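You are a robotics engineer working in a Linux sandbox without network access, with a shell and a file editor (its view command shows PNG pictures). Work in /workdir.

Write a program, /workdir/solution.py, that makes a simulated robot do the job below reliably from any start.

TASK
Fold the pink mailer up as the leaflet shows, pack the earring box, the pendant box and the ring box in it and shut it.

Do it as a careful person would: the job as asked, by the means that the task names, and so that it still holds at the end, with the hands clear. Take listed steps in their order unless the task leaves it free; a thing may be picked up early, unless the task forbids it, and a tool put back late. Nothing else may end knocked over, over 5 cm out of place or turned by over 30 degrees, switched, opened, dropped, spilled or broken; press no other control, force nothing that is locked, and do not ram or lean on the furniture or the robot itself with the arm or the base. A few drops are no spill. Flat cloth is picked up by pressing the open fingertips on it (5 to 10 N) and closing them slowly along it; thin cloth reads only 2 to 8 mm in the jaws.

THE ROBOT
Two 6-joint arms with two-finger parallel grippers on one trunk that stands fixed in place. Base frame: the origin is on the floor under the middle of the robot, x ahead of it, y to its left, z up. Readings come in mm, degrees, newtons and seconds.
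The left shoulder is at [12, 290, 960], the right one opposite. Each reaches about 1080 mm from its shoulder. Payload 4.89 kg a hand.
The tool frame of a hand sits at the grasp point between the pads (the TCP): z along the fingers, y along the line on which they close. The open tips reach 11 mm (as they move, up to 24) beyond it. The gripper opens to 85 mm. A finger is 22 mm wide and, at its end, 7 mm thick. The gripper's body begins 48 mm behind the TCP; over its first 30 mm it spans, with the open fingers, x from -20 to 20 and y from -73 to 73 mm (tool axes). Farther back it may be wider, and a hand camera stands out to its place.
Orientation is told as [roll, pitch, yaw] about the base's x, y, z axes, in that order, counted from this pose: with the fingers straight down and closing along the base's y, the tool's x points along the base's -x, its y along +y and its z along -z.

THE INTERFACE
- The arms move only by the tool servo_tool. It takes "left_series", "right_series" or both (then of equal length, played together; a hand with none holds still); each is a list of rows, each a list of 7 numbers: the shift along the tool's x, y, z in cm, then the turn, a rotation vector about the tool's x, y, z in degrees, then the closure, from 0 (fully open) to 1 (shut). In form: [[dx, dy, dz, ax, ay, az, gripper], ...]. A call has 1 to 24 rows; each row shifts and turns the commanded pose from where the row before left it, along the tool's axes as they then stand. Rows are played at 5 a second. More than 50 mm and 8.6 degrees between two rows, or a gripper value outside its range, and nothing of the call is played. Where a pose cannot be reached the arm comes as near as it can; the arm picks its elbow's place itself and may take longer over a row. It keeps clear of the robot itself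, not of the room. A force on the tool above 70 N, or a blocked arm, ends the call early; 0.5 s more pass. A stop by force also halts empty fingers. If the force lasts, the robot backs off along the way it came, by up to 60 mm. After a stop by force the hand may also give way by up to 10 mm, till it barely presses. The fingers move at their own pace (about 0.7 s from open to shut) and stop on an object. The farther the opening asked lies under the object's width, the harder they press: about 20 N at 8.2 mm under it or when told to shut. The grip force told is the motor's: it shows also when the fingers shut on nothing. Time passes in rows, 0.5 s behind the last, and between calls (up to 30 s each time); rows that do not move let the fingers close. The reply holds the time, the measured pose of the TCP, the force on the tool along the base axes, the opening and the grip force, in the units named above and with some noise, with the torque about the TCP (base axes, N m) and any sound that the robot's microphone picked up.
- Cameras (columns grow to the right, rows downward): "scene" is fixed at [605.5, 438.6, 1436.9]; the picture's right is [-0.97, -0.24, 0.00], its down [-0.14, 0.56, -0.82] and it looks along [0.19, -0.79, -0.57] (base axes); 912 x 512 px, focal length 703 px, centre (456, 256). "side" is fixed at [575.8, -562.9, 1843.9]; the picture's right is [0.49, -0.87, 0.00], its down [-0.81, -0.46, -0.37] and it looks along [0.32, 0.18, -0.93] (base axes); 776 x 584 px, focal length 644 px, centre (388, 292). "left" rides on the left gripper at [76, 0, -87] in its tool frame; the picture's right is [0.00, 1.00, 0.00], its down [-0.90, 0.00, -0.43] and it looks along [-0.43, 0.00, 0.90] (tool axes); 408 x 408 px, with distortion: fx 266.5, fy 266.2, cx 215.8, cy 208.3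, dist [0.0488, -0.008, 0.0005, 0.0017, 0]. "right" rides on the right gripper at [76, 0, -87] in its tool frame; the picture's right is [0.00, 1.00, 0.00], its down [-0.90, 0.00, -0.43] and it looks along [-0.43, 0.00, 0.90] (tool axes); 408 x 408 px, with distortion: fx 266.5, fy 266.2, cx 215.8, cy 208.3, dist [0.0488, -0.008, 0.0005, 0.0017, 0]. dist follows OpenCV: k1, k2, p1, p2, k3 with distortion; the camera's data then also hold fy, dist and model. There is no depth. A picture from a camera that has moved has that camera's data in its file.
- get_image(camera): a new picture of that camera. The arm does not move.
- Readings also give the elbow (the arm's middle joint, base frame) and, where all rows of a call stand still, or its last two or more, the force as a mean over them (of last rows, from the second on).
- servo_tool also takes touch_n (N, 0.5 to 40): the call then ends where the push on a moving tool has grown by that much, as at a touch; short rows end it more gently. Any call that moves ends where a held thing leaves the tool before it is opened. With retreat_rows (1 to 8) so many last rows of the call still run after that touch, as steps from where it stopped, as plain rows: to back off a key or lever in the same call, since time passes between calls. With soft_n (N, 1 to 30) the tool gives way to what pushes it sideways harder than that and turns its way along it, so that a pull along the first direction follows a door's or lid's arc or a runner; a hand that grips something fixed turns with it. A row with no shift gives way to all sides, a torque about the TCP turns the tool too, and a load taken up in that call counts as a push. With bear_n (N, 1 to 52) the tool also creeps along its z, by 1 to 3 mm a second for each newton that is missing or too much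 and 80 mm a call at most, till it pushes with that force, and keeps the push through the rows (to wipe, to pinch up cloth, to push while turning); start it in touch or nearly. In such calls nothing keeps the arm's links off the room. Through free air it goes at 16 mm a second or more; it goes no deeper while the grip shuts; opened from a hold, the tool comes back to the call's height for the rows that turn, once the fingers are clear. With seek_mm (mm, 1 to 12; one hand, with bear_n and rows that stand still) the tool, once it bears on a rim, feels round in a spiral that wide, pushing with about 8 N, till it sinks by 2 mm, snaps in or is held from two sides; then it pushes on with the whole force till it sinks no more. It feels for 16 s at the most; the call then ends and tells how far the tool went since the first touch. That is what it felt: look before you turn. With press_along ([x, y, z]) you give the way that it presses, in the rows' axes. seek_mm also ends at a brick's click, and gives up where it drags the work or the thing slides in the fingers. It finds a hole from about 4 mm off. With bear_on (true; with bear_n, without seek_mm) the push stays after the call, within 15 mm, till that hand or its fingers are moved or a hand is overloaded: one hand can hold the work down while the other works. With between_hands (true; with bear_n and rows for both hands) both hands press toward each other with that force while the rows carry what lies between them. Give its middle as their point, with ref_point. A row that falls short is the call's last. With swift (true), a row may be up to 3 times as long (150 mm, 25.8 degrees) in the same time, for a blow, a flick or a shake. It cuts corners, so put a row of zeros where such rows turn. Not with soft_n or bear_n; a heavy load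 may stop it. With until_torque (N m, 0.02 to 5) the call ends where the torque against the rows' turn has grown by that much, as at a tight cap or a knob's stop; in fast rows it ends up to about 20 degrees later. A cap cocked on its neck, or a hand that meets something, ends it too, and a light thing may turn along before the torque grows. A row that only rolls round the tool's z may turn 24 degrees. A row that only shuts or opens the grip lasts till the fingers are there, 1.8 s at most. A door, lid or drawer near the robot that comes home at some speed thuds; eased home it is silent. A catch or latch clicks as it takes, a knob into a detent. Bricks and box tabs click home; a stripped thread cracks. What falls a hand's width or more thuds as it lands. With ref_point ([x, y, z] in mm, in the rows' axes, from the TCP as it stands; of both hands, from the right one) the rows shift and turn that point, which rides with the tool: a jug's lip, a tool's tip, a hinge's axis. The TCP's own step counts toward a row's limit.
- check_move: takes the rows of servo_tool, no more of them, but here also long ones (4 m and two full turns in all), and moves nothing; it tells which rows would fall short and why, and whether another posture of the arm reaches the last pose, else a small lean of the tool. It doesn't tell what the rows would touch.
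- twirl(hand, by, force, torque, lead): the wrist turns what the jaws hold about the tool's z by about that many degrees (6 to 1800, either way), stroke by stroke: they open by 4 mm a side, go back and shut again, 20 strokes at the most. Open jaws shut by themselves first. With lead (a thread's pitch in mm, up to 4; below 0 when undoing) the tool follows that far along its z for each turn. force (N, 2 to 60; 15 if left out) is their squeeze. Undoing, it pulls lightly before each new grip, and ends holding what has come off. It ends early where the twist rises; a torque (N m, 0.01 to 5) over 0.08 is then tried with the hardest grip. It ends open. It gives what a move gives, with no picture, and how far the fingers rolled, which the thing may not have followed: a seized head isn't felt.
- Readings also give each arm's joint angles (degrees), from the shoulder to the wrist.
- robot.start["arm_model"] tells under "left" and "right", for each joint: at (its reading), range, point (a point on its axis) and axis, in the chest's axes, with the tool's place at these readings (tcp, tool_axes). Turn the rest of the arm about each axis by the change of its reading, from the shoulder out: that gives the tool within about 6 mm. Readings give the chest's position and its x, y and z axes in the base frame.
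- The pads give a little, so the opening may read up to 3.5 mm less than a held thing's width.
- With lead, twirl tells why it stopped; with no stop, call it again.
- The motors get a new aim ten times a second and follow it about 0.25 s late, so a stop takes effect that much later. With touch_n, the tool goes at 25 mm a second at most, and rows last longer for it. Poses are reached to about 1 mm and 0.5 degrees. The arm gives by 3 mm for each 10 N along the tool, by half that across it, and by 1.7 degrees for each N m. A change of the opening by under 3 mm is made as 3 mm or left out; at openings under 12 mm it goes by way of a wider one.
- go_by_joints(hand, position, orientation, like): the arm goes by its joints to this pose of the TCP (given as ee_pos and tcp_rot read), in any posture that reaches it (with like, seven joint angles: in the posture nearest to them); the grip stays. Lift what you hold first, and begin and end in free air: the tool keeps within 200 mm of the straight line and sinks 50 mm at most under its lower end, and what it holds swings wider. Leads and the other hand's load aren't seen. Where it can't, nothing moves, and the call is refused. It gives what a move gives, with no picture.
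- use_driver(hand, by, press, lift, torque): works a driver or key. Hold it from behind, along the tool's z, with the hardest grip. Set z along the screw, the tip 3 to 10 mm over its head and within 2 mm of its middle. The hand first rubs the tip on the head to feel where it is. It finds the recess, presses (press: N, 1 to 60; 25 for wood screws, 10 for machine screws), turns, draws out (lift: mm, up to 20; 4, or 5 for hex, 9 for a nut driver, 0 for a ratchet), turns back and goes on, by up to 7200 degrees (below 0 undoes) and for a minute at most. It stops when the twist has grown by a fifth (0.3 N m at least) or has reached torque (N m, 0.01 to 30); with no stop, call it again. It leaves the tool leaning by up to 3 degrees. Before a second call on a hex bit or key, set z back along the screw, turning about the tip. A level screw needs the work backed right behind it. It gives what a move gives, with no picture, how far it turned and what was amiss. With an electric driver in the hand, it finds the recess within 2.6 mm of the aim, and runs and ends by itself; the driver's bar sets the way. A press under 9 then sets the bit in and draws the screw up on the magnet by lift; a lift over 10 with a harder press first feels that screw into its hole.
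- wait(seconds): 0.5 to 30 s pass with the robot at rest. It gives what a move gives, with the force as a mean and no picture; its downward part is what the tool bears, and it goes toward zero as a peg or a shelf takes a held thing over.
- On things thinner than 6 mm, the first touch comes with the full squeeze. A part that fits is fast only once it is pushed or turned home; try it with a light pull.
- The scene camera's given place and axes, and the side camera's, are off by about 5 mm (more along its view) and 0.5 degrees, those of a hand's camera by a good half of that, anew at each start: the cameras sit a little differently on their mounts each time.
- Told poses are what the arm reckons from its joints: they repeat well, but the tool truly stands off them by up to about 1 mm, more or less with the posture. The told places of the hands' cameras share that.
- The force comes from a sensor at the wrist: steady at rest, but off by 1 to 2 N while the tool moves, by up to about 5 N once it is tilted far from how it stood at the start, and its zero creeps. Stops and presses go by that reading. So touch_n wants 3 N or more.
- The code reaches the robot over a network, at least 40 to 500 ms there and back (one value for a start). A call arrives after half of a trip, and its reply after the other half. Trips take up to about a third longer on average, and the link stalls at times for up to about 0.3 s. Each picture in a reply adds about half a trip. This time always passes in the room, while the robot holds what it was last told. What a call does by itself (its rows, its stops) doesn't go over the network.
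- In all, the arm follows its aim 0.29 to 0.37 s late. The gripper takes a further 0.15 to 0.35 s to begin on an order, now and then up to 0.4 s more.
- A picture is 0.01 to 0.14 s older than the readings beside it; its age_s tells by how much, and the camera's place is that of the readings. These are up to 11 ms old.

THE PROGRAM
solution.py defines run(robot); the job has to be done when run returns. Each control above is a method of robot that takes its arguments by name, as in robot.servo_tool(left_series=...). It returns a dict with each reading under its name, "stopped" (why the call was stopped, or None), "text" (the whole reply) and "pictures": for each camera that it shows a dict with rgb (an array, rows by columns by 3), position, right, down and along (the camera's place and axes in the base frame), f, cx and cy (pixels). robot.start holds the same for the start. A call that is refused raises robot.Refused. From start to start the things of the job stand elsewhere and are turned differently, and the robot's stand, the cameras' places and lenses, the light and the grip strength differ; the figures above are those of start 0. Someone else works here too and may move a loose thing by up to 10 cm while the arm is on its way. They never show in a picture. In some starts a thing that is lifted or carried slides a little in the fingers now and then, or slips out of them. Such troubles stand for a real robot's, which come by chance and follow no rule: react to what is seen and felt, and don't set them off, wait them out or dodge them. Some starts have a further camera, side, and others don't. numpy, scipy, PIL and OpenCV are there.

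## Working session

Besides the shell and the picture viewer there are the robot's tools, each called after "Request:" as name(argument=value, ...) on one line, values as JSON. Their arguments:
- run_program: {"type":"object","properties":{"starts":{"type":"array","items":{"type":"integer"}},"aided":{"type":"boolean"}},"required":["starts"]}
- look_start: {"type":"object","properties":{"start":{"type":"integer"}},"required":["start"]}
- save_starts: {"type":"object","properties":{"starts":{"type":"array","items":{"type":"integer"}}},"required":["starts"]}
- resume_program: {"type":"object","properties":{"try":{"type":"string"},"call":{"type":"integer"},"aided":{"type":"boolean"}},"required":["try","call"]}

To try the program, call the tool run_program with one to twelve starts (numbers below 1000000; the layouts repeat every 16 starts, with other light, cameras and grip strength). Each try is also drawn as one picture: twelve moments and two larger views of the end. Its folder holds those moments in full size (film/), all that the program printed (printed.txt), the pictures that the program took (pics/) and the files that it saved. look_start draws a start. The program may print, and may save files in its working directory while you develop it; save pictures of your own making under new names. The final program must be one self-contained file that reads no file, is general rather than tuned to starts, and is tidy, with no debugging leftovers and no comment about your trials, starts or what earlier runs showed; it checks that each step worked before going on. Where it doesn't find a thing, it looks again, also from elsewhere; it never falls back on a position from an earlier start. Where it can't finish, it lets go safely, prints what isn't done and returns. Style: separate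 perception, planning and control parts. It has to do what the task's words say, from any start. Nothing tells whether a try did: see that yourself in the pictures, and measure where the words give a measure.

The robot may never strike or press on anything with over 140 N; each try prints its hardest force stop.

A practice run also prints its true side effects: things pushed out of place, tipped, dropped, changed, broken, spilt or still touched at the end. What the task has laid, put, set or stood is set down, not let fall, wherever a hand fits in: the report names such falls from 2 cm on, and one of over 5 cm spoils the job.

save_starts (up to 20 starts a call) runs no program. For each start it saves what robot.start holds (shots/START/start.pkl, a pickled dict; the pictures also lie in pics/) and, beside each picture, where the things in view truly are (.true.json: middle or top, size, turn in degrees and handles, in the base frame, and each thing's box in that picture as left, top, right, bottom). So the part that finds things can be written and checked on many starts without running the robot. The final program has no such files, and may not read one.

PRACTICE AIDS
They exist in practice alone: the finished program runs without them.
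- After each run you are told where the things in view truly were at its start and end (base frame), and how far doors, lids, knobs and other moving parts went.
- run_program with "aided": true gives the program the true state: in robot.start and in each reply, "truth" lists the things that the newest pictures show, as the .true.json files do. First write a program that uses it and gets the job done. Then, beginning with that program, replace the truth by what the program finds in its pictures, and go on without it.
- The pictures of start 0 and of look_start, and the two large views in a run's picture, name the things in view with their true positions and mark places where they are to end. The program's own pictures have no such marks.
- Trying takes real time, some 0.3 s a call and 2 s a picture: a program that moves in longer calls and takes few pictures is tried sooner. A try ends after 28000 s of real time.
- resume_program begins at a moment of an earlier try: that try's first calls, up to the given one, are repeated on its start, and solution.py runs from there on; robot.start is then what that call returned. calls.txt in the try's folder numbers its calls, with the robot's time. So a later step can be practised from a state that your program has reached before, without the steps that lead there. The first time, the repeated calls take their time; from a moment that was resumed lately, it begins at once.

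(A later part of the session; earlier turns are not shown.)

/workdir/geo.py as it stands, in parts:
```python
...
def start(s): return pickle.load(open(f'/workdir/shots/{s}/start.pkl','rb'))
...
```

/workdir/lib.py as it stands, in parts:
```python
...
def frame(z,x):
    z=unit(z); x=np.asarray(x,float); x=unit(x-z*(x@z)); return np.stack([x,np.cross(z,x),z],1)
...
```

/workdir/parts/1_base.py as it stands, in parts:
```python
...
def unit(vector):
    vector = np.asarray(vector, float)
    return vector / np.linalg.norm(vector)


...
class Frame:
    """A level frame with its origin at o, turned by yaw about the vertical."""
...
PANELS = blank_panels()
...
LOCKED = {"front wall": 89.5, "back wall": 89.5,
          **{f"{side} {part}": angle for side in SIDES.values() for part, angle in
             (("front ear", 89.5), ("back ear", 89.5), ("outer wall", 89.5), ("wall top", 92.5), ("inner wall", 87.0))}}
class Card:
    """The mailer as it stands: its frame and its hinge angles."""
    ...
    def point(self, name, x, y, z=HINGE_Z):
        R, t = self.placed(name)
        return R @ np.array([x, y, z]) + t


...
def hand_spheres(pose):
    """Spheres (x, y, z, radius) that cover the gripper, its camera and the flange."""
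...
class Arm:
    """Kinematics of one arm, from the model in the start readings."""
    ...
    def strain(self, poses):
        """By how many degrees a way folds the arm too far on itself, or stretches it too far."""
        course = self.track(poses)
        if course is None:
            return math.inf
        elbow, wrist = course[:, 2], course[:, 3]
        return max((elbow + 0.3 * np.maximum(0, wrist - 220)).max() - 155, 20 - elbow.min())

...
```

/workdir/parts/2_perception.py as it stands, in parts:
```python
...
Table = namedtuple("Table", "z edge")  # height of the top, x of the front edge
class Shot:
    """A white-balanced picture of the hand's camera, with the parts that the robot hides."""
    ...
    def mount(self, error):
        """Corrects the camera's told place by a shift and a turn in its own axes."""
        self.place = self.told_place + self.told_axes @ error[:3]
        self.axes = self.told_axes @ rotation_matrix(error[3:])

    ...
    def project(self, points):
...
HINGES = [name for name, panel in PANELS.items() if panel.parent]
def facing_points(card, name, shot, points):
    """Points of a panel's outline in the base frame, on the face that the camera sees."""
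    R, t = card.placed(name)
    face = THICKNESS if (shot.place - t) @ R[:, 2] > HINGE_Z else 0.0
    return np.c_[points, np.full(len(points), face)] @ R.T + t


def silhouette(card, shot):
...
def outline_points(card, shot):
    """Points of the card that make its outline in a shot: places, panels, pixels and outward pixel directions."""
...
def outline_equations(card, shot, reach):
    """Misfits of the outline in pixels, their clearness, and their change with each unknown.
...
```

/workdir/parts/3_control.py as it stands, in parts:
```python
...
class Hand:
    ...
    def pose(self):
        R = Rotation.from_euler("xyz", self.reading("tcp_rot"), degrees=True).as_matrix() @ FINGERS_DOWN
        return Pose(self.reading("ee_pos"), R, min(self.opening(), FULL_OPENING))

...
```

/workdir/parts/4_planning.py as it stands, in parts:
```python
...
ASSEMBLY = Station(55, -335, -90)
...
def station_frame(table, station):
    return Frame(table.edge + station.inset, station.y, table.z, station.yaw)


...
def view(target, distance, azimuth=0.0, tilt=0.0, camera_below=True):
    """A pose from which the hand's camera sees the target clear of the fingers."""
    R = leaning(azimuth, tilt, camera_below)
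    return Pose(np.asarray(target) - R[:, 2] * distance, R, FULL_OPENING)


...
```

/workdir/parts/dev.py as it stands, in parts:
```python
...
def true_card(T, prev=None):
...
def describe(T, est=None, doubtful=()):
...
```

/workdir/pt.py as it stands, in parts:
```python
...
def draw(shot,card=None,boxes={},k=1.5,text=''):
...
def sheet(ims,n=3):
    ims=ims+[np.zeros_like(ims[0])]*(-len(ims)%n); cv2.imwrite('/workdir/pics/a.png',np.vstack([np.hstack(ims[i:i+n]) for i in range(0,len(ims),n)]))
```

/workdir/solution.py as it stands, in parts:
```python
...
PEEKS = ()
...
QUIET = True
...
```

```bash
cd /workdir; cat parts/5_job.py
```

```text
# =============================================================================
# The job
# =============================================================================

TRIES = 4
LIKELY_TABLE_HEIGHT = 750.0
LOW, HIGH = 130.0, 250.0  # travelling heights over the table, without and with the lid up


class Job:
    """The steps of the job, each one checked before the next."""

    def __init__(self, robot):
        self.link = Link(robot)
        self.left, self.right = Hand(self.link, "left"), Hand(self.link, "right")
        self.left.other, self.right.other = self.right, self.left
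        self.eyes = Eyes()
        self.table = Table(LIKELY_TABLE_HEIGHT, None)
        self.card = None
        self.boxes = {}
        self.clear = LOW

    def steps(self):
        return (("finding the things", self.survey),
                ("clearing the boxes away", self.park_boxes),
                ("creasing the right side", lambda: self.crease(*CREASING[0])),
                ("creasing the tuck flap", lambda: self.crease(*CREASING[1])),
                ("creasing the left side", lambda: self.crease(*CREASING[2])),
                ("raising the back and front wall", self.raise_walls),
                ("rolling the side walls over", self.roll_sides),
                ("folding the wings", self.fold_wings),
                ("packing the boxes", self.pack_boxes),
                ("shutting the lid", self.shut_lid))

    # ---- getting about and looking

    def travel(self, hand, pose):
        hand.travel(pose, self.table.z + self.clear)

    def park_left(self):
        self.left.travel(left_rest(self.table), self.table.z + LOW)

    def stand_aside(self):
        """Puts the right hand where it leaves room for the left and sees the mailer."""
        self.travel(self.right, side_views(self.card)[0])

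    def shoot(self, pose=None):
        if pose is not None:
            self.travel(self.right, pose)
        spheres = np.vstack([hand_spheres(self.right.pose()), self.left.spheres()])
        return self.eyes.shot(self.link.picture("right"), spheres)

    def shots(self, views):
        """Shots from those of the views that the arm reaches, taken as they are asked for."""
        return (self.shoot(pose) for pose in views if self.right.arm.track([pose]) is not None)

    def look_at_card(self, expected=None, doubtful=(), aside=False):
        """Finds the mailer afresh, and the angles of its doubtful hinges, from more sides if need be."""
        expected = expected or self.card
        views = ([] if aside else [top_view(expected)]) + side_views(expected)
        wanted = 2 if expected.angle("back wall") > 20 and not aside else 1
        shots = []
        for shot in self.shots(views):
            shots.append(shot)
            card = len(shots) >= wanted and self.eyes.fit_card(shots[-wanted:], expected, doubtful)
            if card:
                self.card = card
                return
        raise Trouble("the mailer is not to be seen")

    def look_at_box(self, name):
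        """Finds a box afresh, near its last place or anywhere on the table; gives the close shot of it."""
        for _ in range(TRIES):
            last = self.boxes.get(name)
            near = [view(last.o, distance, 0, 12) for distance in (180, 300)] if last else []
            for shot in self.shots(near + table_views(self.table.z)):
                box = self.eyes.find_box([shot], name, self.table.z)
                if box:
                    self.boxes[name] = box
                    if last and box.near(last, 25, 180):
                        return shot
                    break
        raise Trouble(f"the {name} is not to be seen")

    def find_blank(self):
        shots = []
        for shot in self.shots(table_views(self.table.z)):
            shots.append(shot)
            self.card = len(shots) % 3 == 0 and self.eyes.find_blank(shots[-3:], self.table.z)
            if self.card:
                return shots
        raise Trouble("the mailer is not to be seen")

    def feel_table(self):
        pose = tip_against(self.card.frame(0, 20, THICKNESS), -UP, leaning(0, 0))
        self.travel(self.right, shifted(pose, UP * 50))
        found = self.right.feel_down(pose, above=25, below=25)
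        if found is None:
            raise Trouble("the table is not to be felt")
        self.right.lift_off(UP * 30)
        return self.card.frame.o[2] + found

    def survey(self):
        """Finds the table, the blank and the boxes, and calibrates the camera on the blank."""
        self.park_left()
        for _ in range(TRIES):
            overview = self.find_blank()
            z = self.feel_table()
            shots = list(self.shots(calibration_views(self.card)))
            self.card = self.eyes.calibrate(shots, self.card.moved(Frame(*self.card.frame.o[:2], z, self.card.frame.yaw)))
            if self.card:
                break
        else:
            raise Trouble("the camera could not be calibrated on the mailer")
        for shot in overview:
            shot.mount(self.eyes.mount)
        self.table = Table(z, front_edge(overview, z))
        found = {name: self.eyes.find_box(overview, name, z) for name in BOXES}
        self.boxes = {name: box for name, box in found.items() if box}

    # ---- the small boxes

    def take_box(self, name, grip):
        """Takes the box if it still stands where the grip was planned for; tells whether it is held."""
        hand, planned = self.right, self.boxes[name]
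        self.travel(hand, shifted(grip, UP * 55))
        box = self.eyes.find_box([self.shoot()], name, planned.o[2])
        if not box or not like_yaws(box, BOXES[name], planned.yaw).near(planned, 3, 4):
            self.boxes[name] = box or planned
            return False
        if not hand.go(grip, touch_n=8) and abs(hand.grip(0) + 1.5 - min(BOXES[name].size[:2], key=lambda size: abs(size - grip.w + 14))) < 3.5:
            return True
        self.let_go(grip.w)
        return False

    def let_go(self, w):
        self.right.grip(w)
        self.right.lift_off(UP * 55)

    def park_box(self, name, spot):
        hand = self.right
        for _ in range(2 * TRIES):
            shot = self.look_at_box(name)
            if like_yaws(self.boxes[name], BOXES[name], spot.yaw).near(spot, 15, 15):
                return
            moves = parking_moves(self.boxes[name], BOXES[name], spot, clutter_map(shot, self.boxes, name))
            grip, drop = next((move for move in moves if hand.arm.track(
                [shifted(pose, UP * height) for pose in move for height in (55, 0)]) is not None), (None, None))
            if grip is None:
                raise Trouble(f"the {name} is out of reach")
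            if not self.take_box(name, grip):
                continue
            try:
                hand.follow([shifted(grip, UP * 30, 0), shifted(drop, UP * 30, 0), shifted(drop, UP * 6, 0)],
                            step=25, holding=True)
                hand.go(shifted(drop, -UP * 4, 0), touch_n=3, holding=True)
                self.boxes[name] = spot
            except Slipped:
                self.boxes[name] = Frame(*hand.aim.p[:2], self.table.z, 0)
            self.let_go(grip.w)
        raise Trouble(f"the {name} could not be put aside")

    def park_boxes(self):
        for name in BOXES.keys() - self.boxes.keys():
            self.look_at_box(name)
        spots = parking_spots(self.table, self.card)
        if len(spots) < len(BOXES):
            raise Trouble("there is no room for the boxes")
        for name, spot in zip(sorted(BOXES, key=lambda name: self.boxes[name].o[1]), spots):
            self.park_box(name, spot)

    # ---- moving and holding the blank

    def slide(self, goal):
        """Drags the flat blank toward the goal with the open fingertips."""
        hand = self.right
        route = blank_route(self.card.frame, goal, self.table, most_turn=95)
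        way = hand.best_roll(slide_ways(route, self.table)[0])
        self.travel(hand, shifted(way[0], UP * 25))
        found = hand.feel_down(way[0])
        if found is not None and abs(found) < 6:
            hand.follow([shifted(pose, UP * (found - 6)) for pose in way], step=8, turn_step=4)
        hand.lift_off(UP * 40)
        return route[-1]

    def carry(self, goal):
        """Takes the blank to the goal by an upright ear."""
        hand = self.right
        way = hand.best_roll(carry_way(self.card, blank_route(self.card.frame, goal, self.table)))
        self.travel(hand, shifted(way[0], UP * 50, 40))
        hand.go(way[0]._replace(w=40))
        if hand.grip(0) > 1:
            hand.follow(way, step=15, turn_step=5, holding=True)
        hand.grip(34)
        hand.lift_off(UP * 60)
        return goal

    def bring_to(self, station):
        goal = station_frame(self.table, station)
        for _ in range(3 * TRIES):
            if self.card.frame.near(goal, 6, 3):
                return
            mover = self.carry if self.card.angle("right back ear") > 70 else self.slide
            self.look_at_card(self.card.moved(mover(goal)))
        raise Trouble("the mailer could not be brought into place")

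    def pin(self, station, pin, above=40):
        """Brings the blank to the station and pins it to the table with the left hand."""
        for _ in range(TRIES):
            self.bring_to(station)
            pose = pin_pose(self.card, pin)
            self.stand_aside()
            self.left.travel(shifted(pose, UP * above), self.table.z + LOW)
            found = self.left.feel_down(pose)
            if found is not None and abs(found) < 6:
                self.left.bear_down(30)
                self.look_at_card(aside=True)
                if self.card.frame.near(station_frame(self.table, station), 9, 5):
                    return
            self.unpin()
            self.look_at_card()
        raise Trouble("the mailer could not be pinned down")

    def unpin(self):
        self.stand_aside()
        self.left.lift_off(UP * 50 - 60 * self.left.aim.R[:, 2])
        self.park_left()

    # ---- folding

    def crease(self, stations, pin, creases):
        """Over-folds the creases of one edge of the blank, which overhangs the table for that."""
        station = best_station(self.table, stations, pin, creases, self.left.arm, self.right.arm)
        self.look_at_card()
        for _ in range(TRIES):
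            self.pin(station, pin)
            for crease in creases:
                approach, push, retreat = crease_way(self.card, crease)
                self.right.travel(approach[0], 0)
                self.right.follow(approach[1:])
                self.right.follow(push, step=12)
                self.right.follow(retreat, step=15)
                self.card = self.card.folded({crease.name: crease.rest})
            self.unpin()
            self.look_at_card(doubtful=[crease.name for crease in creases])
            self.card = self.card.folded({crease.name: min(self.card.angle(crease.name), crease.rest + 3)
                                          for crease in creases})
            creases = [crease for crease in creases if self.card.angle(crease.name) < crease.least]
            if not creases:
                return
        raise Trouble(f"the {creases[0].name} does not stay folded")

    def raise_wall(self, s):
        """Swings the back (s = 1) or front wall up by its right ear, past upright, so that it stays half up."""
        hand, wall, (pin, _, _, rest) = self.right, f"{ENDS[s]} wall", WALL_RAISING[s]
        for _ in range(TRIES):
            self.pin(ASSEMBLY, pin, above=90)
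            way = hand.best_roll(wall_way(self.card, s))
            self.travel(hand, shifted(way[0], UP * 50, 22))
            self.clear = HIGH
            if not hand.go(way[0]._replace(w=22), touch_n=8) and hand.grip(0) > 1:
                with suppress(Slipped):
                    hand.follow(way[1:], holding=True)
            hand.grip(22)
            hand.lift_off(UP * 30 - 40 * hand.aim.R[:, 2])
            self.unpin()
            self.look_at_card(self.card.folded({wall: rest}), doubtful=[wall])
            if self.card.angle(wall) > rest - 9:
                return
        raise Trouble(f"the {wall} does not stay up")

    def raise_walls(self):
        self.raise_wall(1)
        self.raise_wall(-1)

    def clamp_ears(self):
        """Stands the front and back wall up by pressing the right ears together, and holds them so."""
        hand, frame = self.right, self.card.frame
        first = ear_clamp(frame, 38, 45)
        self.travel(hand, shifted(first, UP * 30))
        if hand.feel_down(first, above=6, force=3) is None:
            raise Trouble("the fingers missed the ears")
        for angles in ((45, 48), (53, 53), (62, 62), (70, 70), (78, 78)):
            hand.follow([ear_clamp(frame, *angles, press=3)] * 2)
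        last = hand.aim
        for z, w in ((61, 26), (57.5, 22), (54.5, 22)):
            hand.follow([Pose(np.r_[last.p[:2], frame.o[2] + z], last.R, w)] * 3)
        hand.keep_height(frame.o[2] + 57.5)
        self.card = self.card.folded({"back wall": 86, "front wall": 86})

    def roll_side(self, hand, k):
        """Rolls a side wall over the ears and presses its tab into the floor."""
        frame = self.card.frame
        way = roll_way(frame, k)
        self.travel(hand, shifted(way[0], frame.vector(40 * k, 0, 110)))
        hand.follow([shifted(way[0], frame.vector(40 * k, 0)), way[0]])
        self.link.sounds.clear()
        hand.follow(way[1:], step=12, turn_step=5)
        hand.follow([side_pose(frame, k, -1.5, 13, 0, 14)] * 3)
        hand.follow([side_pose(frame, k, -1.5, 14.5, 0, 9.7)._replace(w=0)] * 4)
        hand.shift(-5 * UP)
        hand.follow([side_pose(frame, k, -3, 14, 0, 20)] * 2 + [side_pose(frame, k, -8, 60, 0, 26)])
        top = wall_top_pose(frame, k)
        hand.follow([shifted(top, 8.5 * UP)] * 4)
        hand.follow([shifted(top, -9.5 * UP)] * 2, step=3)
        hand.lift_off(UP * 20)
        print("click" in " ".join(self.link.sounds))
        self.card = self.card.folded({f"{SIDES[k]} {part}": 90 for part in ("outer wall", "wall top", "inner wall")})

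    def hold_wall(self, hand, k):
        pose = side_pose(self.card.frame, k, -10, 25, 0, 26, y=-8)
        hand.follow([shifted(pose, self.card.frame.vector(0, -12, 40))] * 2 + [pose])
        print(hand.grip(0))
        hand.shift(-2 * UP)

    def let_go_wall(self, hand, k):
        hand.follow([hand.aim._replace(w=26)] * 3)
        hand.lift_off(self.card.frame.vector(0, -20, 60))
        hand.shift(self.card.frame.vector(70 * k, -20, 40))

    def roll_sides(self):
        self.clamp_ears()
        frame = self.card.frame
        self.roll_side(self.left, -1)
        self.hold_wall(self.left, -1)
        self.right.lift_off(frame.vector(6, 0, 6))
        self.right.follow([shifted(self.right.aim, frame.vector(*way)) for way in ((0, 0, 20), (20, -25, 40), (20, -25, 100))])
        self.roll_side(self.right, 1)
        self.right.shift(frame.vector(40, -30, 60))
        self.card = self.card.folded(LOCKED)
        self.look_at_card(aside=True)

    def fold_wing(self, hand, k):
        frame = self.card.frame
        start = shifted(wing_pose(frame, k, 0), 10 * frame.ey)
        self.travel(hand, shifted(start, frame.vector(50 * k, 0, 40)))
        hand.follow([shifted(start, 40 * k * frame.ex), start])
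        hand.follow([wing_pose(frame, k, angle) for angle in (*range(10, 181, 10), 185, 185, 185)], step=10)
        hand.follow([wing_pose(frame, k, angle) for angle in range(150, 69, -20)], step=10)
        hand.shift(frame.vector(60 * k, 0, 30))
        self.card = self.card.folded({f"{SIDES[k]} wing": 90})

    def fold_wings(self):
        self.card = self.card.folded(LOCKED)
        self.fold_wing(self.right, 1)
        self.stand_aside()
        self.let_go_wall(self.left, -1)
        self.look_at_card(aside=True)
        self.travel(self.right, shifted(side_pose(self.card.frame, 1, -10, 25, 0, 26, y=-8), self.card.frame.vector(0, -25, 70)))
        self.hold_wall(self.right, 1)
        self.fold_wing(self.left, -1)
        self.park_left()
        self.let_go_wall(self.right, 1)
        self.look_at_card(doubtful=["left wing", "right wing", "lid"])

    # ---- packing and shutting

    def pack_box(self, name, x, roll, drop=0.0):
        kind, hand = BOXES[name], self.right
        self.look_at_card()
        self.look_at_box(name)
        box, frame = self.boxes[name], self.card.frame
        turns = (0, 180) if kind.size[0] != kind.size[1] else (0, 90, 180, 270)
        box = Frame(*box.o, min((box.yaw + t for t in turns), key=lambda yaw: abs(wrap(yaw - frame.yaw))))
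        grip = box_grip(box, kind, PACKING_LEAN, kind.grip_height, 16)
        hand.travel(shifted(grip, UP * 50), 0)
        hand.go(grip, touch_n=10)
        print(hand.grip(0))

        def at(x, y, z):
            return box_grip(Frame(*frame(x, y, z), frame.yaw), kind, PACKING_LEAN, kind.grip_height, 0)._replace(w=0)

        goal = rolled_about(at(x, PACKING_Y, THICKNESS + drop), frame(x - kind.size[0] / 2, 0, THICKNESS), frame.ey, -roll)
        hand.follow([shifted(grip, UP * 32, 0), at(170, -20, 32), at(150, -20, 60), at(x, -20, 60), at(x, -6, 58),
                     shifted(goal, frame.vector(0, -4, 35)), shifted(goal, UP * 26), shifted(goal, UP * 26)], step=20, holding=True)
        print(hand.go(shifted(goal, -UP * (0 if drop else 2)), touch_n=3, holding=True), hand.aim.p - goal.p)
        hand.follow([hand.aim._replace(w=kind.size[0] + 7)] * 4)
        hand.lift_off(frame.vector(0, -10, 55))
        hand.shift(frame.vector(0, -40, 40))
        self.boxes[name] = Frame(*frame(x, PACKING_Y, THICKNESS), frame.yaw)

    def look_inside(self, name):
        shot = self.shoot(view(self.card.frame(0, 0, 20), 170, 0, 15))
        self.card = self.eyes.fit_card([shot], self.card) or self.card
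        self.boxes[name] = self.eyes.find_box([shot], name, self.table.z + THICKNESS)

    def nudge_box(self, name):
        kind, hand = BOXES[name], self.right
        self.look_inside(name)
        frame = self.card.frame
        x, y, _ = frame.local(self.boxes[name].o)
        k = np.sign(kind.slot - x)
        start = shifted(nudge_pose(frame, kind, x, y, k), -4 * k * frame.ex)
        hand.travel(shifted(start, frame.vector(0, -20, 60)), 0)
        hand.go(shifted(start, UP * 12))
        print(hand.go(start, touch_n=3))
        hand.follow([nudge_pose(frame, kind, kind.slot, y, k)] * 2, step=3)
        hand.follow([shifted(hand.aim, frame.vector(*way)) for way in ((-3 * k, 0, 0), (-3 * k, -10, 50), (0, -50, 90))])
        self.look_inside(name)

    def pack_boxes(self):
        self.pack_box("earring box", 14, 0)
        self.nudge_box("earring box")
        self.pack_box("pendant box", -31, 10)
        self.nudge_box("pendant box")
        self.pack_box("ring box", BOXES["ring box"].slot, 0, drop=10.5)
        self.look_inside("ring box")

    def shut_lid(self):
        hand = self.right
        self.look_at_card(doubtful=["lid", "flap"])
        frame = self.card.frame
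        start = lid_pose(frame, 0, 72, -35)
        self.travel(hand, shifted(start, -35 * start.R[:, 2]))
        hand.go(shifted(start, -4 * start.R[:, 2]))
        for step in ((0, 80, -35), (4, 90, -28), (8, 98, -18), (20, 104, -10), (35, 106, 0), (50, 106, 12), (62, 106, 22), (72, 106, 28), (78, 104, 30)):
            hand.follow([lid_pose(frame, *step)] * 2, step=8, turn_step=4)
            self.peek()
        for lid, lean in ((79, 20), (82, 0), (88, 0), (92, 0), (96, 0)):
            hand.follow([lid_pose(frame, lid, 90, lean, 48, 25)] * 2, step=8, turn_step=4)
            self.peek()
        hand.lift_off(UP * 80)
        self.look_at_card(self.card.folded({"lid": 90}), doubtful=["lid"])


def run(robot):
    job = Job(robot)
    for name, step in job.steps():
        step()
```

```bash
cd /workdir; cat parts/dev.py; cat build.py; cat pt.py gaps.py show.py
```

```text
# ---------------------------------------------------------------- development only
import pickle, os, sys, traceback, time
np.set_printoptions(suppress=True, precision=1, linewidth=160)
CALLS = [0]; TRUTH = {}; REC = []
def short(n): return ''.join(w[0] for w in n.split()) if ' ' in n else n
def things(r):
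    t = r.get('truth', []); return t['things'] if isinstance(t, dict) else t
def true_card(T, prev=None):
    m = T['pink mailer']; A = dict(prev.angles) if prev else {}
    fr = Frame(m['centre'][0], m['centre'][1], 740, m['yaw'])
    for k, x in T.items():
        if 'now' in x and k.startswith('pink mailer '):
            A[k[12:].replace('lid wing', 'wing').replace('tuck ', '')] = x['now']
    for k, x in T.items():
        if k.endswith(' ear') and k.startswith('pink mailer'):
            w = k.split()[3] + ' wall'; sg = 1 if 'back' in k else -1; a = np.array(x['axis']) * (1 if 'left' in k else -1) * sg
            if 'pink mailer ' + w not in T: A[w] = math.degrees(math.atan2(a[2], sg * a @ fr.ey))
    return Card(fr, A)
def describe(T, est=None, doubtful=()):
    if 'pink mailer' not in T: return ''
    c = true_card(T); m = T['pink mailer']
    s = f"{c.frame.o[:2]} {m['yaw']} t{m['tilt']} "
    if est: s += f"err {c.frame.local(est.frame.o)[:2]} {wrap(est.frame.yaw - c.frame.yaw):.1f} "
    s += ' '.join(f'{short(k)}={v:.0f}' + (f'({est.angle(k):.0f})' if est and (k in doubtful or abs(est.angle(k) - v) > 4) else '') for k, v in sorted(c.angles.items())
                  if k in doubtful or (est and abs(est.angle(k) - v) > 4) or (not QUIET and abs(v) > 1.5))
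    for n in BOXES:
        if n in T and np.abs(c.frame.local(T[n]['centre'])[:2]).max() < 100: s += f" | {n[:4]} {c.frame.local(T[n]['centre'])} {wrap(T[n]['yaw'] - m['yaw'], 90):.0f} t{T[n]['tilt']}"
    return s
class Counting:
    def __init__(s, r): s.r = r; s.start = r.start; s.Refused = r.Refused
    def servo_tool(s, **k):
        CALLS[0] += 1; r = s.r.servo_tool(**k); h = 'left' if 'left_series' in k else 'right'; f = np.array(r[h + '_contact_force'])
        if VERBOSE or (r['stopped'] and 'as much' not in str(r['stopped'])) or r.get('heard') or np.linalg.norm(f) > 45:
            print(' ', CALLS[0], h[0], np.array(r[h + '_ee_pos']), 'F', f, 'o', r[h + '_opening'], str(r['stopped'] or '')[:70], r.get('heard') or '')
        return r
    def get_image(s, **k):
        CALLS[0] += 1; r = s.r.get_image(**k); TRUTH.clear(); TRUTH.update({x['name']: x for x in things(r)}); return r
def dump_card(c): return c and (c.frame.o, c.frame.yaw, dict(c.angles))
class DevEyes(Eyes):
    def shot(s, pic, spheres):
        x = Eyes.shot(s, pic, spheres); x.rec = dict(pic=pic, spheres=spheres, mount=s.mount, truth=dict(TRUTH), call=CALLS[0], line=[f.name for f in traceback.extract_stack()[-7:-1]]); REC.append(x.rec); return x
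    def calibrate(s, shots, card):
        c = Eyes.calibrate(s, shots, card); print(CALLS[0], 'calib z %.1f' % card.frame.o[2], s.mount[:3], np.round(s.mount[3:], 2).tolist(), describe(TRUTH, c)); return c
    def fit_card(s, shots, guess, doubtful=()):
        c = Eyes.fit_card(s, shots, guess, doubtful); shots[-1].rec.update(guess=dump_card(guess), doubtful=doubtful, n=len(shots), card=dump_card(c))
        print(CALLS[0], 'card %.2f' % s.share, describe(TRUTH, c, doubtful) if TRUTH else c and (c.frame.o[:2], round(c.frame.yaw, 1), {k: round(c.angle(k)) for k in doubtful}))
        if AIDED and 'pink mailer' in TRUTH:
            t = true_card(TRUTH, guess); return Card(t.frame, {**guess.angles, **{k: t.angle(k) for k in doubtful}})
        return c
    def find_box(s, shots, name, z, *a):
        b = Eyes.find_box(s, shots, name, z, *a); shots[-1].rec.update(box=name); x = next((h.rec['truth'][name] for h in shots[::-1] if name in h.rec['truth']), None)
        e = b and x and (b.o[:2] - x['centre'][:2], round(wrap(b.yaw - x['yaw'], 90), 1))
        if VERBOSE or not b or s.score < 0.6 or (e and (np.linalg.norm(e[0]) > 1.3 or abs(e[1]) > 2)): print(CALLS[0], name[:4], '%.2f' % s.score, b and b.o[:2], e, x and x['tilt'])
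        return b
def peek(s):
    s.link.picture(PEEK); print(CALLS[0], 'peek', describe(TRUTH, None, PEEKAT), 'F', s.right.force(), s.right.opening())
Job.peek = peek
def run(robot):
    robot = Counting(robot); first = 0
    if RESUME:
        st = pickle.load(open(RESUME, 'rb')); robot.start = {**st['start'], **robot.start}
    job = Job(robot); job.eyes = DevEyes(); JOB.append(job)
    if RESUME:
        first, CALLS[0] = st['i'], st['calls']; job.table = Table(*st['table']); job.clear = st['clear']
        job.card = st['card'] and Card(Frame(*st['card'][0], st['card'][1]), st['card'][2]); job.boxes = {n: Frame(*o, y) for n, (o, y) in st['boxes'].items()}
        job.eyes.__dict__.update(st['eyes'])
        for h, a in zip((job.left, job.right), st['aims']): h.aim = Pose(*a)
    try:
        for i, (name, step) in enumerate(job.steps()):
            if i < first: continue
            pickle.dump(dict(i=i, calls=CALLS[0], table=tuple(job.table), clear=job.clear, card=dump_card(job.card), eyes=job.eyes.__dict__,
                             boxes={n: (b.o, b.yaw) for n, b in job.boxes.items()}, aims=[tuple(h.aim) for h in (job.left, job.right)], start={k: v for k, v in robot.start.items() if k not in ('pictures', 'truth')}), open(f'state{i}.pkl', 'wb'))
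            if i > LAST: break
            print('==', i, name, 'call', CALLS[0], job.table.edge if i == 1 else ''); step()
    except Trouble as e:
        print(CALLS[0], 'TROUBLE', e, [f.name for f in traceback.extract_tb(e.__traceback__)][1:])
    except Exception:
        print(CALLS[0], traceback.format_exc()[-900:])
    pickle.dump(REC, open('rec.pkl', 'wb'))
_follow = Hand.follow
def follow(s, poses, *a, **k):
    r = _follow(s, poses, *a, **k); e = s.pose().p - s.aim.p; l = s.force() - s.tare
    if np.linalg.norm(e) > 3 + 0.35 * np.linalg.norm(l) and 'bear_n' not in k: print(CALLS[0], 'OFF', s.side, s.aim.p, e, l, s.joints(), re.sub(r'\n(left|right|chest|t)[_: ].*', '', s.link.readings['text'])[:300])
    return r
Hand.follow = follow
def peek_after(cls, name):
    f = getattr(cls, name)
    def g(s, *a, **k):
        r = f(s, *a, **k); JOB[0].peek(); return r
    setattr(cls, name, g)
JOB = []
for c, n in PEEKS: peek_after(globals()[c], n)
import sys,glob
# build.py final | build.py KEY=VALUE ...
src=''.join(open(f).read() for f in sorted(glob.glob('/workdir/parts/[0-9]_*.py')))
if sys.argv[1:]!=['final']:
    cfg=dict(AIDED=False,VERBOSE=False,RESUME=None,LAST=99,PEEK='side',PEEKS=(),PEEKAT=('lid','flap'),QUIET=True)
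    for a in sys.argv[1:]:
        k,v=a.split('=',1)
        if k=='RESUME':
            r,i=v.split(':'); cfg[k]=glob.glob(f'/workdir/runs/{r}*/state{i}.pkl')[0]
            import pickle; print(cfg[k].split('/')[3],'call',pickle.load(open(cfg[k],'rb'))['calls'])
        else: cfg[k]=eval(v)
    src+='\n'+''.join(f'{k} = {v!r}\n' for k,v in cfg.items())+open('/workdir/parts/dev.py').read()
compile(src,'s','exec'); open('/workdir/solution.py','w').write(src); print(len(src.split('\n')),'lines')
import glob,json,pickle,numpy as np,cv2,time,sys
src=''.join(open(f).read() for f in sorted(glob.glob('/workdir/parts/[0-9]_*.py'))); exec(compile(src,'sol','exec'))
np.set_printoptions(suppress=True,precision=2,linewidth=170)
def truth(s,cam='*'):
    T={}
    for f in glob.glob(f'/workdir/shots/{s}/pics/000_{cam}.true.json'):
        t=json.load(open(f))
        for x in (t['things'] if isinstance(t,dict) else t): T[x['name']]=x
    return T
def start_shot(s,cam):
    st=pickle.load(open(f'/workdir/shots/{s}/start.pkl','rb')); sp=[]
    for h in('left','right'):
        R=Rotation.from_euler('xyz',st[h+'_tcp_rot'],degrees=True).as_matrix()@FINGERS_DOWN; sp.append(hand_spheres(Pose(np.array(st[h+'_ee_pos']),R,85.)))
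    return Shot(st['pictures'][cam],np.vstack(sp))
def draw(shot,card=None,boxes={},k=1.5,text=''):
    im=cv2.resize(np.clip(shot.rgb*210*(.55+.45*shot.open[...,None]),0,255).astype(np.uint8)[...,::-1],None,fx=k,fy=k,interpolation=cv2.INTER_CUBIC).copy()
    if card:
        p,o,px,n=outline_points(card,shot); d,c=pink_edges(shot,px,n,3)
        for q,dd,cc in zip(px,d,c): cv2.circle(im,tuple(np.round(((q+.5)*k-.5)*16).astype(int)),16,(0,160,0) if abs(dd)<1.3 and cc>.3 else (0,0,255),-1,cv2.LINE_AA,4)
    for n,b in boxes.items():
        if b is None: continue
        s=BOXES[n].size; P=shot.project(np.array([b(x*s[0]/2,y*s[1]/2,s[2]) for x,y in((1,1),(1,-1),(-1,-1),(-1,1))]))
        cv2.polylines(im,[np.round(((P+.5)*k-.5)*16).astype(np.int32)],True,(255,0,255),1,cv2.LINE_AA,4)
    cv2.putText(im,text,(4,16),0,.5,(0,255,255),1); return im
def sheet(ims,n=3):
    ims=ims+[np.zeros_like(ims[0])]*(-len(ims)%n); cv2.imwrite('/workdir/pics/a.png',np.vstack([np.hstack(ims[i:i+n]) for i in range(0,len(ims),n)]))
from pt import *
import card as cm
st=pickle.load(open('shots/0/start.pkl','rb')); arm=Arm(st,'right'); L=Arm(st,'left')
def grid(name):
    o=np.array(PANELS[name].outline,np.float32); lo,hi=o.min(0),o.max(0)
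    return np.array([(x,y,HINGE_Z) for x in np.arange(lo[0],hi[0]+.1,3) for y in np.arange(lo[1],hi[1]+.1,3) if cv2.pointPolygonTest(o,(float(x),float(y)),False)>=0]+[(*p,HINGE_Z) for p in RIMS[name][0]])
G={n:grid(n) for n in PANELS}
def gaps(card,pose,skip=()):
    out={}
    for n in PANELS:
        if n in skip: continue
        R,t=card.placed(n); out[n]=cm.hand_dist((G[n]@R.T+t-pose.p)@pose.R,1-pose.w/85).min()-HINGE_Z
    return out
if __name__=='__main__':
  import pt
  for i,j,azs in((0,2,(0,-22)),(2,1,(10,25,35,42)),(2,2,(25,47)),(0,1,(15,)),(0,0,(-10,)),(2,0,(42,)),(1,0,(10,))):
    stn,pin,crs=CREASING[i]; card=Card(station_frame(Table(740,590),stn),{c.name:c.rest for c in crs[:j]})
    for az in azs:
      for tilt in(36,28):
        pt.CREASING_TILT=tilt; cr=crs[j]._replace(azimuth=az); a,p,r=crease_way(card,cr); C=arm.track(a+p[::3]+r)
        W=rows_between(a[0],a[1:],8,8); g1=min(min((v,k) for k,v in gaps(card,w).items()) for w in W)
        g2=min(min((v,k) for k,v in gaps(card,w,CARRIED[cr.name]+[PANELS[cr.name].parent]).items()) for w in p+r)
        print(cr.name,az,tilt,'%.0f'%(C[:,2]+.3*np.maximum(C[:,3]-220,0)).max(),'%.1f %s'%g1,'| %.1f %s'%g2)
import cv2,glob,sys,numpy as np
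from geo import *
# show.py run  cam:idx ... ; fixed cameras are cropped round the point given by env or default
run=glob.glob(f'runs/{sys.argv[1]}*')[0]; ims=[]; import os
P=np.array(eval(os.environ.get('P','[705,-335,790]')),float); W=float(os.environ.get('W',360)); S=int(os.environ.get('S',480))
for a in sys.argv[2:]:
    cam,i=a.split(':'); f=sorted(glob.glob(f'{run}/pics/*_{cam}.png'),key=lambda x:int(os.path.basename(x).split('_')[0]))[int(i)]; c=loadpic(f); im=c['rgb'][...,::-1]
    if cam in('side','scene'):
        u,v=proj(c,P); r=W/2*c['f']/((P-c['position'])@c['along']); k=S/2/r
        im=cv2.warpAffine(im,np.array([[k,0,S/2-k*u],[0,k,S/2-k*v]]),(S,S),flags=cv2.INTER_CUBIC)
    else: im=cv2.resize(im,(S,S),interpolation=cv2.INTER_CUBIC)
    cv2.putText(im,os.path.basename(f)[:-4],(4,16),0,.5,(0,255,255),1); ims.append(im)
n=int(os.environ.get('N',3)); n=min(n,len(ims)); ims+=[np.zeros_like(ims[0])]*(-len(ims)%n)
cv2.imwrite('pics/a.png',np.vstack([np.hstack(ims[i:i+n]) for i in range(0,len(ims),n)]))
```

```bash
cd /workdir; ls runs | tail -8; cat > t.py <<'E'
from pt import *
R=pickle.load(open(glob.glob('runs/054*/rec.pkl')[0],'rb'))
def S(r):
    s=Shot(r['pic'],r['spheres']); s.mount(r['mount']); return s
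def C(d): return d and Card(Frame(*d[0],d[1]),d[2])
for i,r in enumerate(R): print(i,r['call'],r.get('n'),r.get('doubtful'),r.get('box'),r.get('card') is not None,r['line'][-4:])
E
python3 t.py
```

```text
048_start1
049_start0
050_start0
051_start0
052_start0
053_start0
054_start0
055_start0
0 270 1 () None True ['fold_wings', 'look_at_card', '<genexpr>', 'shoot']
1 287 None None None False ['fold_wings', 'look_at_card', '<genexpr>', 'shoot']
2 289 2 ['left wing', 'right wing', 'lid'] None False ['fold_wings', 'look_at_card', '<genexpr>', 'shoot']
3 291 2 ['left wing', 'right wing', 'lid'] None True ['fold_wings', 'look_at_card', '<genexpr>', 'shoot']
4 293 None None None False ['pack_box', 'look_at_card', '<genexpr>', 'shoot']
5 295 2 () None True ['pack_box', 'look_at_card', '<genexpr>', 'shoot']
6 297 None None earring box False ['pack_box', 'look_at_box', '<genexpr>', 'shoot']
7 309 1 () earring box True ['pack_boxes', 'nudge_box', 'look_inside', 'shoot']
8 316 1 () earring box True ['pack_boxes', 'nudge_box', 'look_inside', 'shoot']
9 318 None None None False ['pack_box', 'look_at_card', '<genexpr>', 'shoot']
10 320 2 () None False ['pack_box', 'look_at_card', '<genexpr>', 'shoot']
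11 322 2 () None True ['pack_box', 'look_at_card', '<genexpr>', 'shoot']
12 324 None None pendant box False ['pack_box', 'look_at_box', '<genexpr>', 'shoot']
13 336 1 () pendant box True ['pack_boxes', 'nudge_box', 'look_inside', 'shoot']
14 343 1 () pendant box True ['pack_boxes', 'nudge_box', 'look_inside', 'shoot']
15 345 None None None False ['pack_box', 'look_at_card', '<genexpr>', 'shoot']
16 347 2 () None False ['pack_box', 'look_at_card', '<genexpr>', 'shoot']
17 349 2 () None True ['pack_box', 'look_at_card', '<genexpr>', 'shoot']
18 351 None None ring box False ['pack_box', 'look_at_box', '<genexpr>', 'shoot']
19 363 1 () ring box True ['run', 'pack_boxes', 'look_inside', 'shoot']
```

```bash
cd /workdir; cat > t.py <<'E'
from pt import *
R=pickle.load(open(glob.glob('runs/054*/rec.pkl')[0],'rb'))
def S(r):
    s=Shot(r['pic'],r['spheres']); s.mount(r['mount']); return s
def C(d): return d and Card(Frame(*d[0],d[1]),d[2])
RESUME=None;PEEKS=();QUIET=False
exec(open('parts/dev.py').read().split('class Counting')[0])
ims=[]
for i in (1,2,3,7):
    r=R[i]; T=r['truth']; g=C(R[2]['guess']); c=true_card(T,g)
    print(i,describe(T,g))
    s=S(r); ims.append(draw(s,c,k=1.6,text=str(r['call'])))
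sheet(ims,2)
E
python3 t.py
```

```text
1 [ 706. -338.] -91.0 t0 err [-0.  -0.5] 0.3 bw=89 flap=68 fw=90 lbe=89 liw=87 lwt=92 lw=86 riw=86 rwt=93 rw=86(90)
2 [ 706. -338.] -91.0 t0 err [-0.  -0.5] 0.3 bw=89 flap=68 fw=90 lw=86 rbe=89 rfe=89 riw=86 row=89 rwt=93 rw=86(90)
3 [ 706. -338.] -91.0 t0 err [-0.  -0.5] 0.3 bw=89 flap=68 fw=90 lw=86 rbe=89 rfe=89 riw=86 row=89 rwt=93 rw=86(90)
7 [ 706. -337.] -91.0 t0 err [ 1.  -0.5] 0.3 flap=68 fw=90 lfe=89 liw=87 lwt=92 lw=86 rfe=89 riw=86 rwt=93 rw=86(90) | earr [14.8  9.3 13. ] 0 t0
```

View /workdir/pics/a.png

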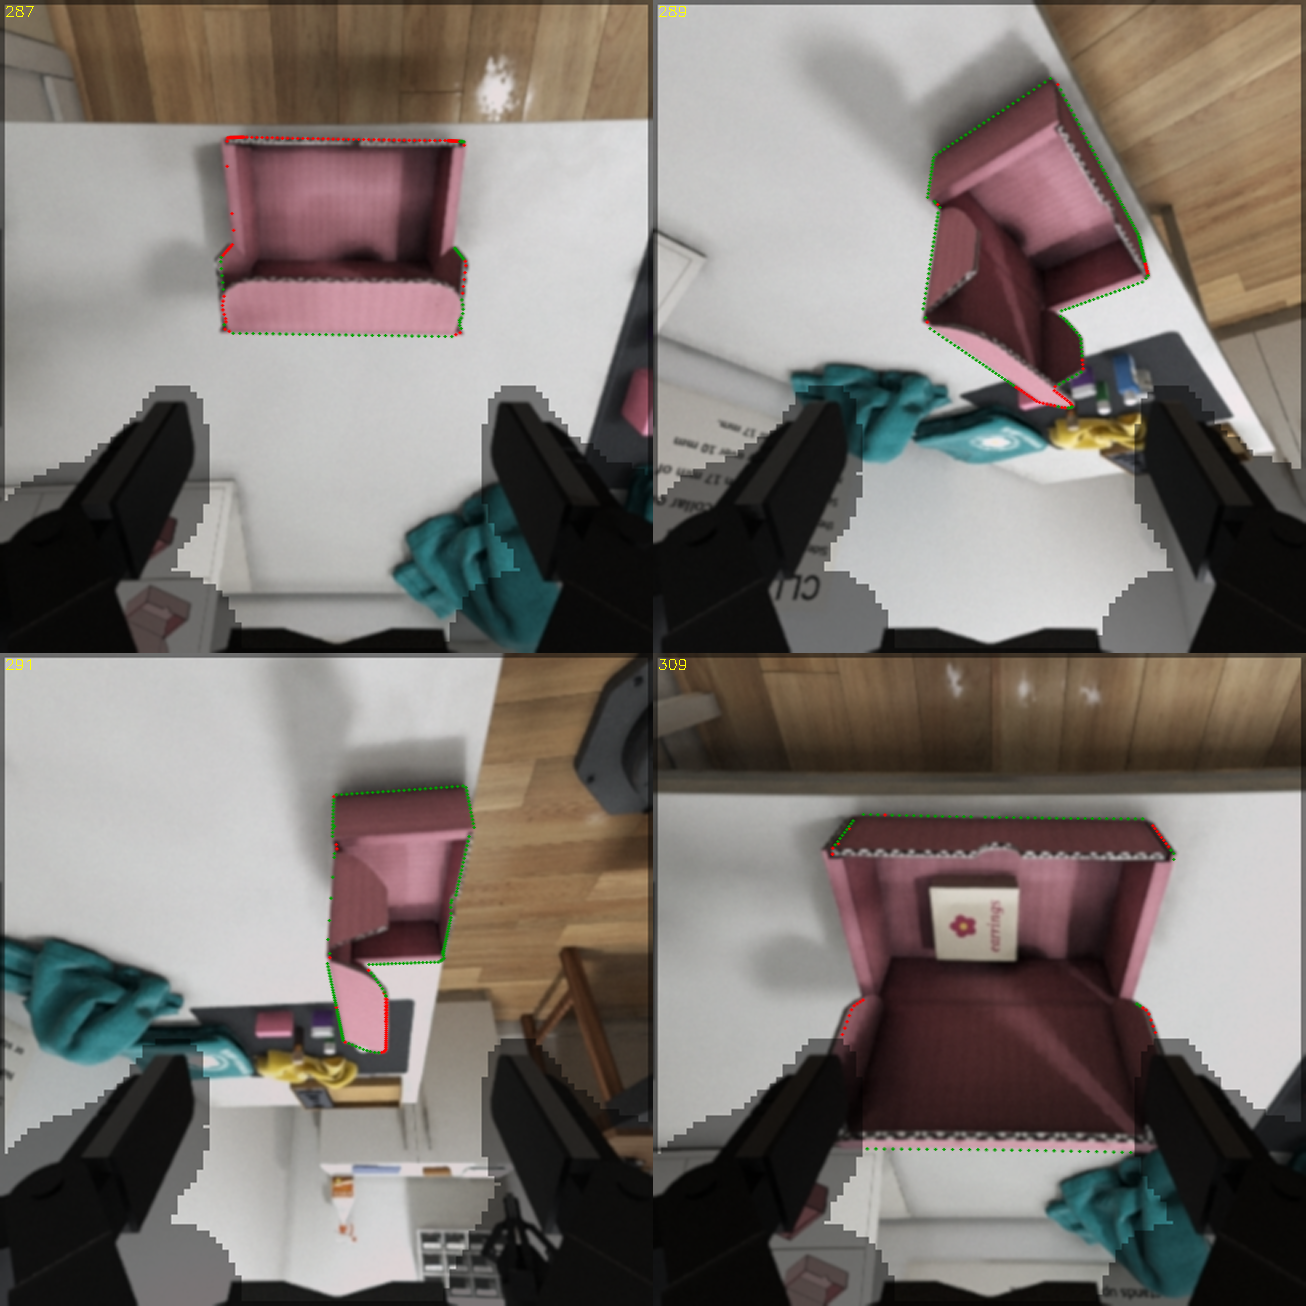

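```bash
cd /workdir; cat > t.py <<'E'
from pt import *
R=pickle.load(open(glob.glob('runs/054*/rec.pkl')[0],'rb'))
def S(r):
    s=Shot(r['pic'],r['spheres']); s.mount(r['mount']); return s
def C(d): return d and Card(Frame(*d[0],d[1]),d[2])
RESUME=None;PEEKS=();QUIET=False
exec(open('parts/dev.py').read().split('class Counting')[0])
ims=[]
for i in (1,7):
    r=R[i]; T=r['truth']; g=C(R[2]['guess']); c=true_card(T,g)
    s=S(r); k=6; im=draw(s,c,k=k,text=str(r['call']))
    for n in ('left wing','right wing'):
        P=s.project(facing_points(c,n,s,PANELS[n].outline)); cv2.polylines(im,[np.round(((P+.5)*k-.5)*16).astype(np.int32)],True,(255,255,0),1,cv2.LINE_AA,4)
    for n in ('left wing','right wing'):
        u,v=(s.project(c.point(n,(1 if 'right' in n else -1)*100,150))*k).astype(int); ims.append(im[v-200:v+200,u-150:u+150])
sheet(ims,4)
E
python3 t.py
```

```text
(no output)
```

View /workdir/pics/a.png

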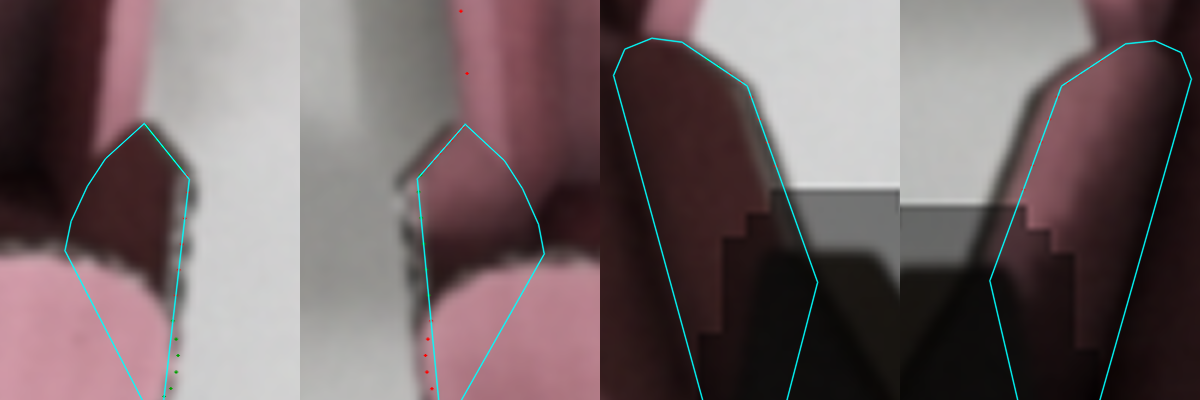

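```bash
cd /workdir; cat > t.py <<'E'
from pt import *
R=pickle.load(open(glob.glob('runs/054*/rec.pkl')[0],'rb'))
pic=R[1]['pic']; st=pickle.load(open('shots/0/start.pkl','rb')); arm=Arm(st,'right')
def fake(pose):
    p=dict(pic); Rr=pose.R; p['position']=pose.p+Rr@[76,0,-87]; p['right']=Rr@[0,1,0]; p['down']=Rr@unit([-.9,0,-.43]); p['along']=Rr@unit([-.43,0,.9])
    return Shot(p,hand_spheres(pose))
ims=[]
for edge in (596,):
  c=Card(station_frame(Table(740,edge),ASSEMBLY),{**LOCKED,'flap':68,'left wing':90,'right wing':90})
  for tgt,d,t in(((0,0,20),170,15),((0,35,35),210,15),((0,50,60),170,15),((0,60,70),150,10),((0,60,60),170,22),((0,60,90),130,30),((0,75,60),170,10)):
    v=view(c.frame(*tgt),d,0,t); s=fake(v); m,cl,J=outline_equations(c,s,3)
    idx=[0,1,3]+[4+HINGES.index(n) for n in('left wing','right wing','lid','flap')]
    Jj=J[:,idx]; sd=np.sqrt(np.diag(np.linalg.inv(Jj.T@Jj+np.eye(7)/400)))
    print(tgt,d,t,len(m),sd,'strain %.0f'%arm.strain([v]),v.p)
    im=cv2.resize((np.dstack([silhouette(c,s)*150+60]*3)*(.4+.6*s.open[...,None])).astype(np.uint8),(300,300))
    for q in outline_points(c,s)[2]: cv2.circle(im,tuple((q*300/408).astype(int)),1,(0,0,255),-1)
    ims.append(im)
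sheet(ims,4)
E
python3 t.py
```

```text
(0, 0, 20) 170 15 115 [ 0.12  0.19  0.15  0.59  0.6   0.19 19.93] strain -36 [ 607.   -335.    924.21]
(0, 35, 35) 210 15 166 [0.1  0.17 0.13 0.45 0.46 0.14 1.38] strain -44 [ 631.65 -335.    977.84]
(0, 50, 60) 170 15 155 [0.09 0.17 0.1  0.42 0.42 0.12 0.83] strain -46 [ 657.   -335.    964.21]
(0, 60, 70) 150 10 163 [0.07 0.16 0.06 0.43 0.44 0.09 0.89] strain -55 [ 684.95 -335.    957.72]
(0, 60, 60) 170 22 154 [0.08 0.15 0.1  0.39 0.4  0.13 0.72] strain -39 [ 647.32 -335.    957.62]
(0, 60, 90) 130 30 96 [1.2  0.2  0.17 0.6  0.6  0.78 0.99] strain -32 [ 646.   -335.    942.58]
(0, 75, 60) 170 10 83 [1.12 0.17 0.13 0.7  0.7  0.7  1.25] strain -57 [ 696.48 -335.    967.42]
```

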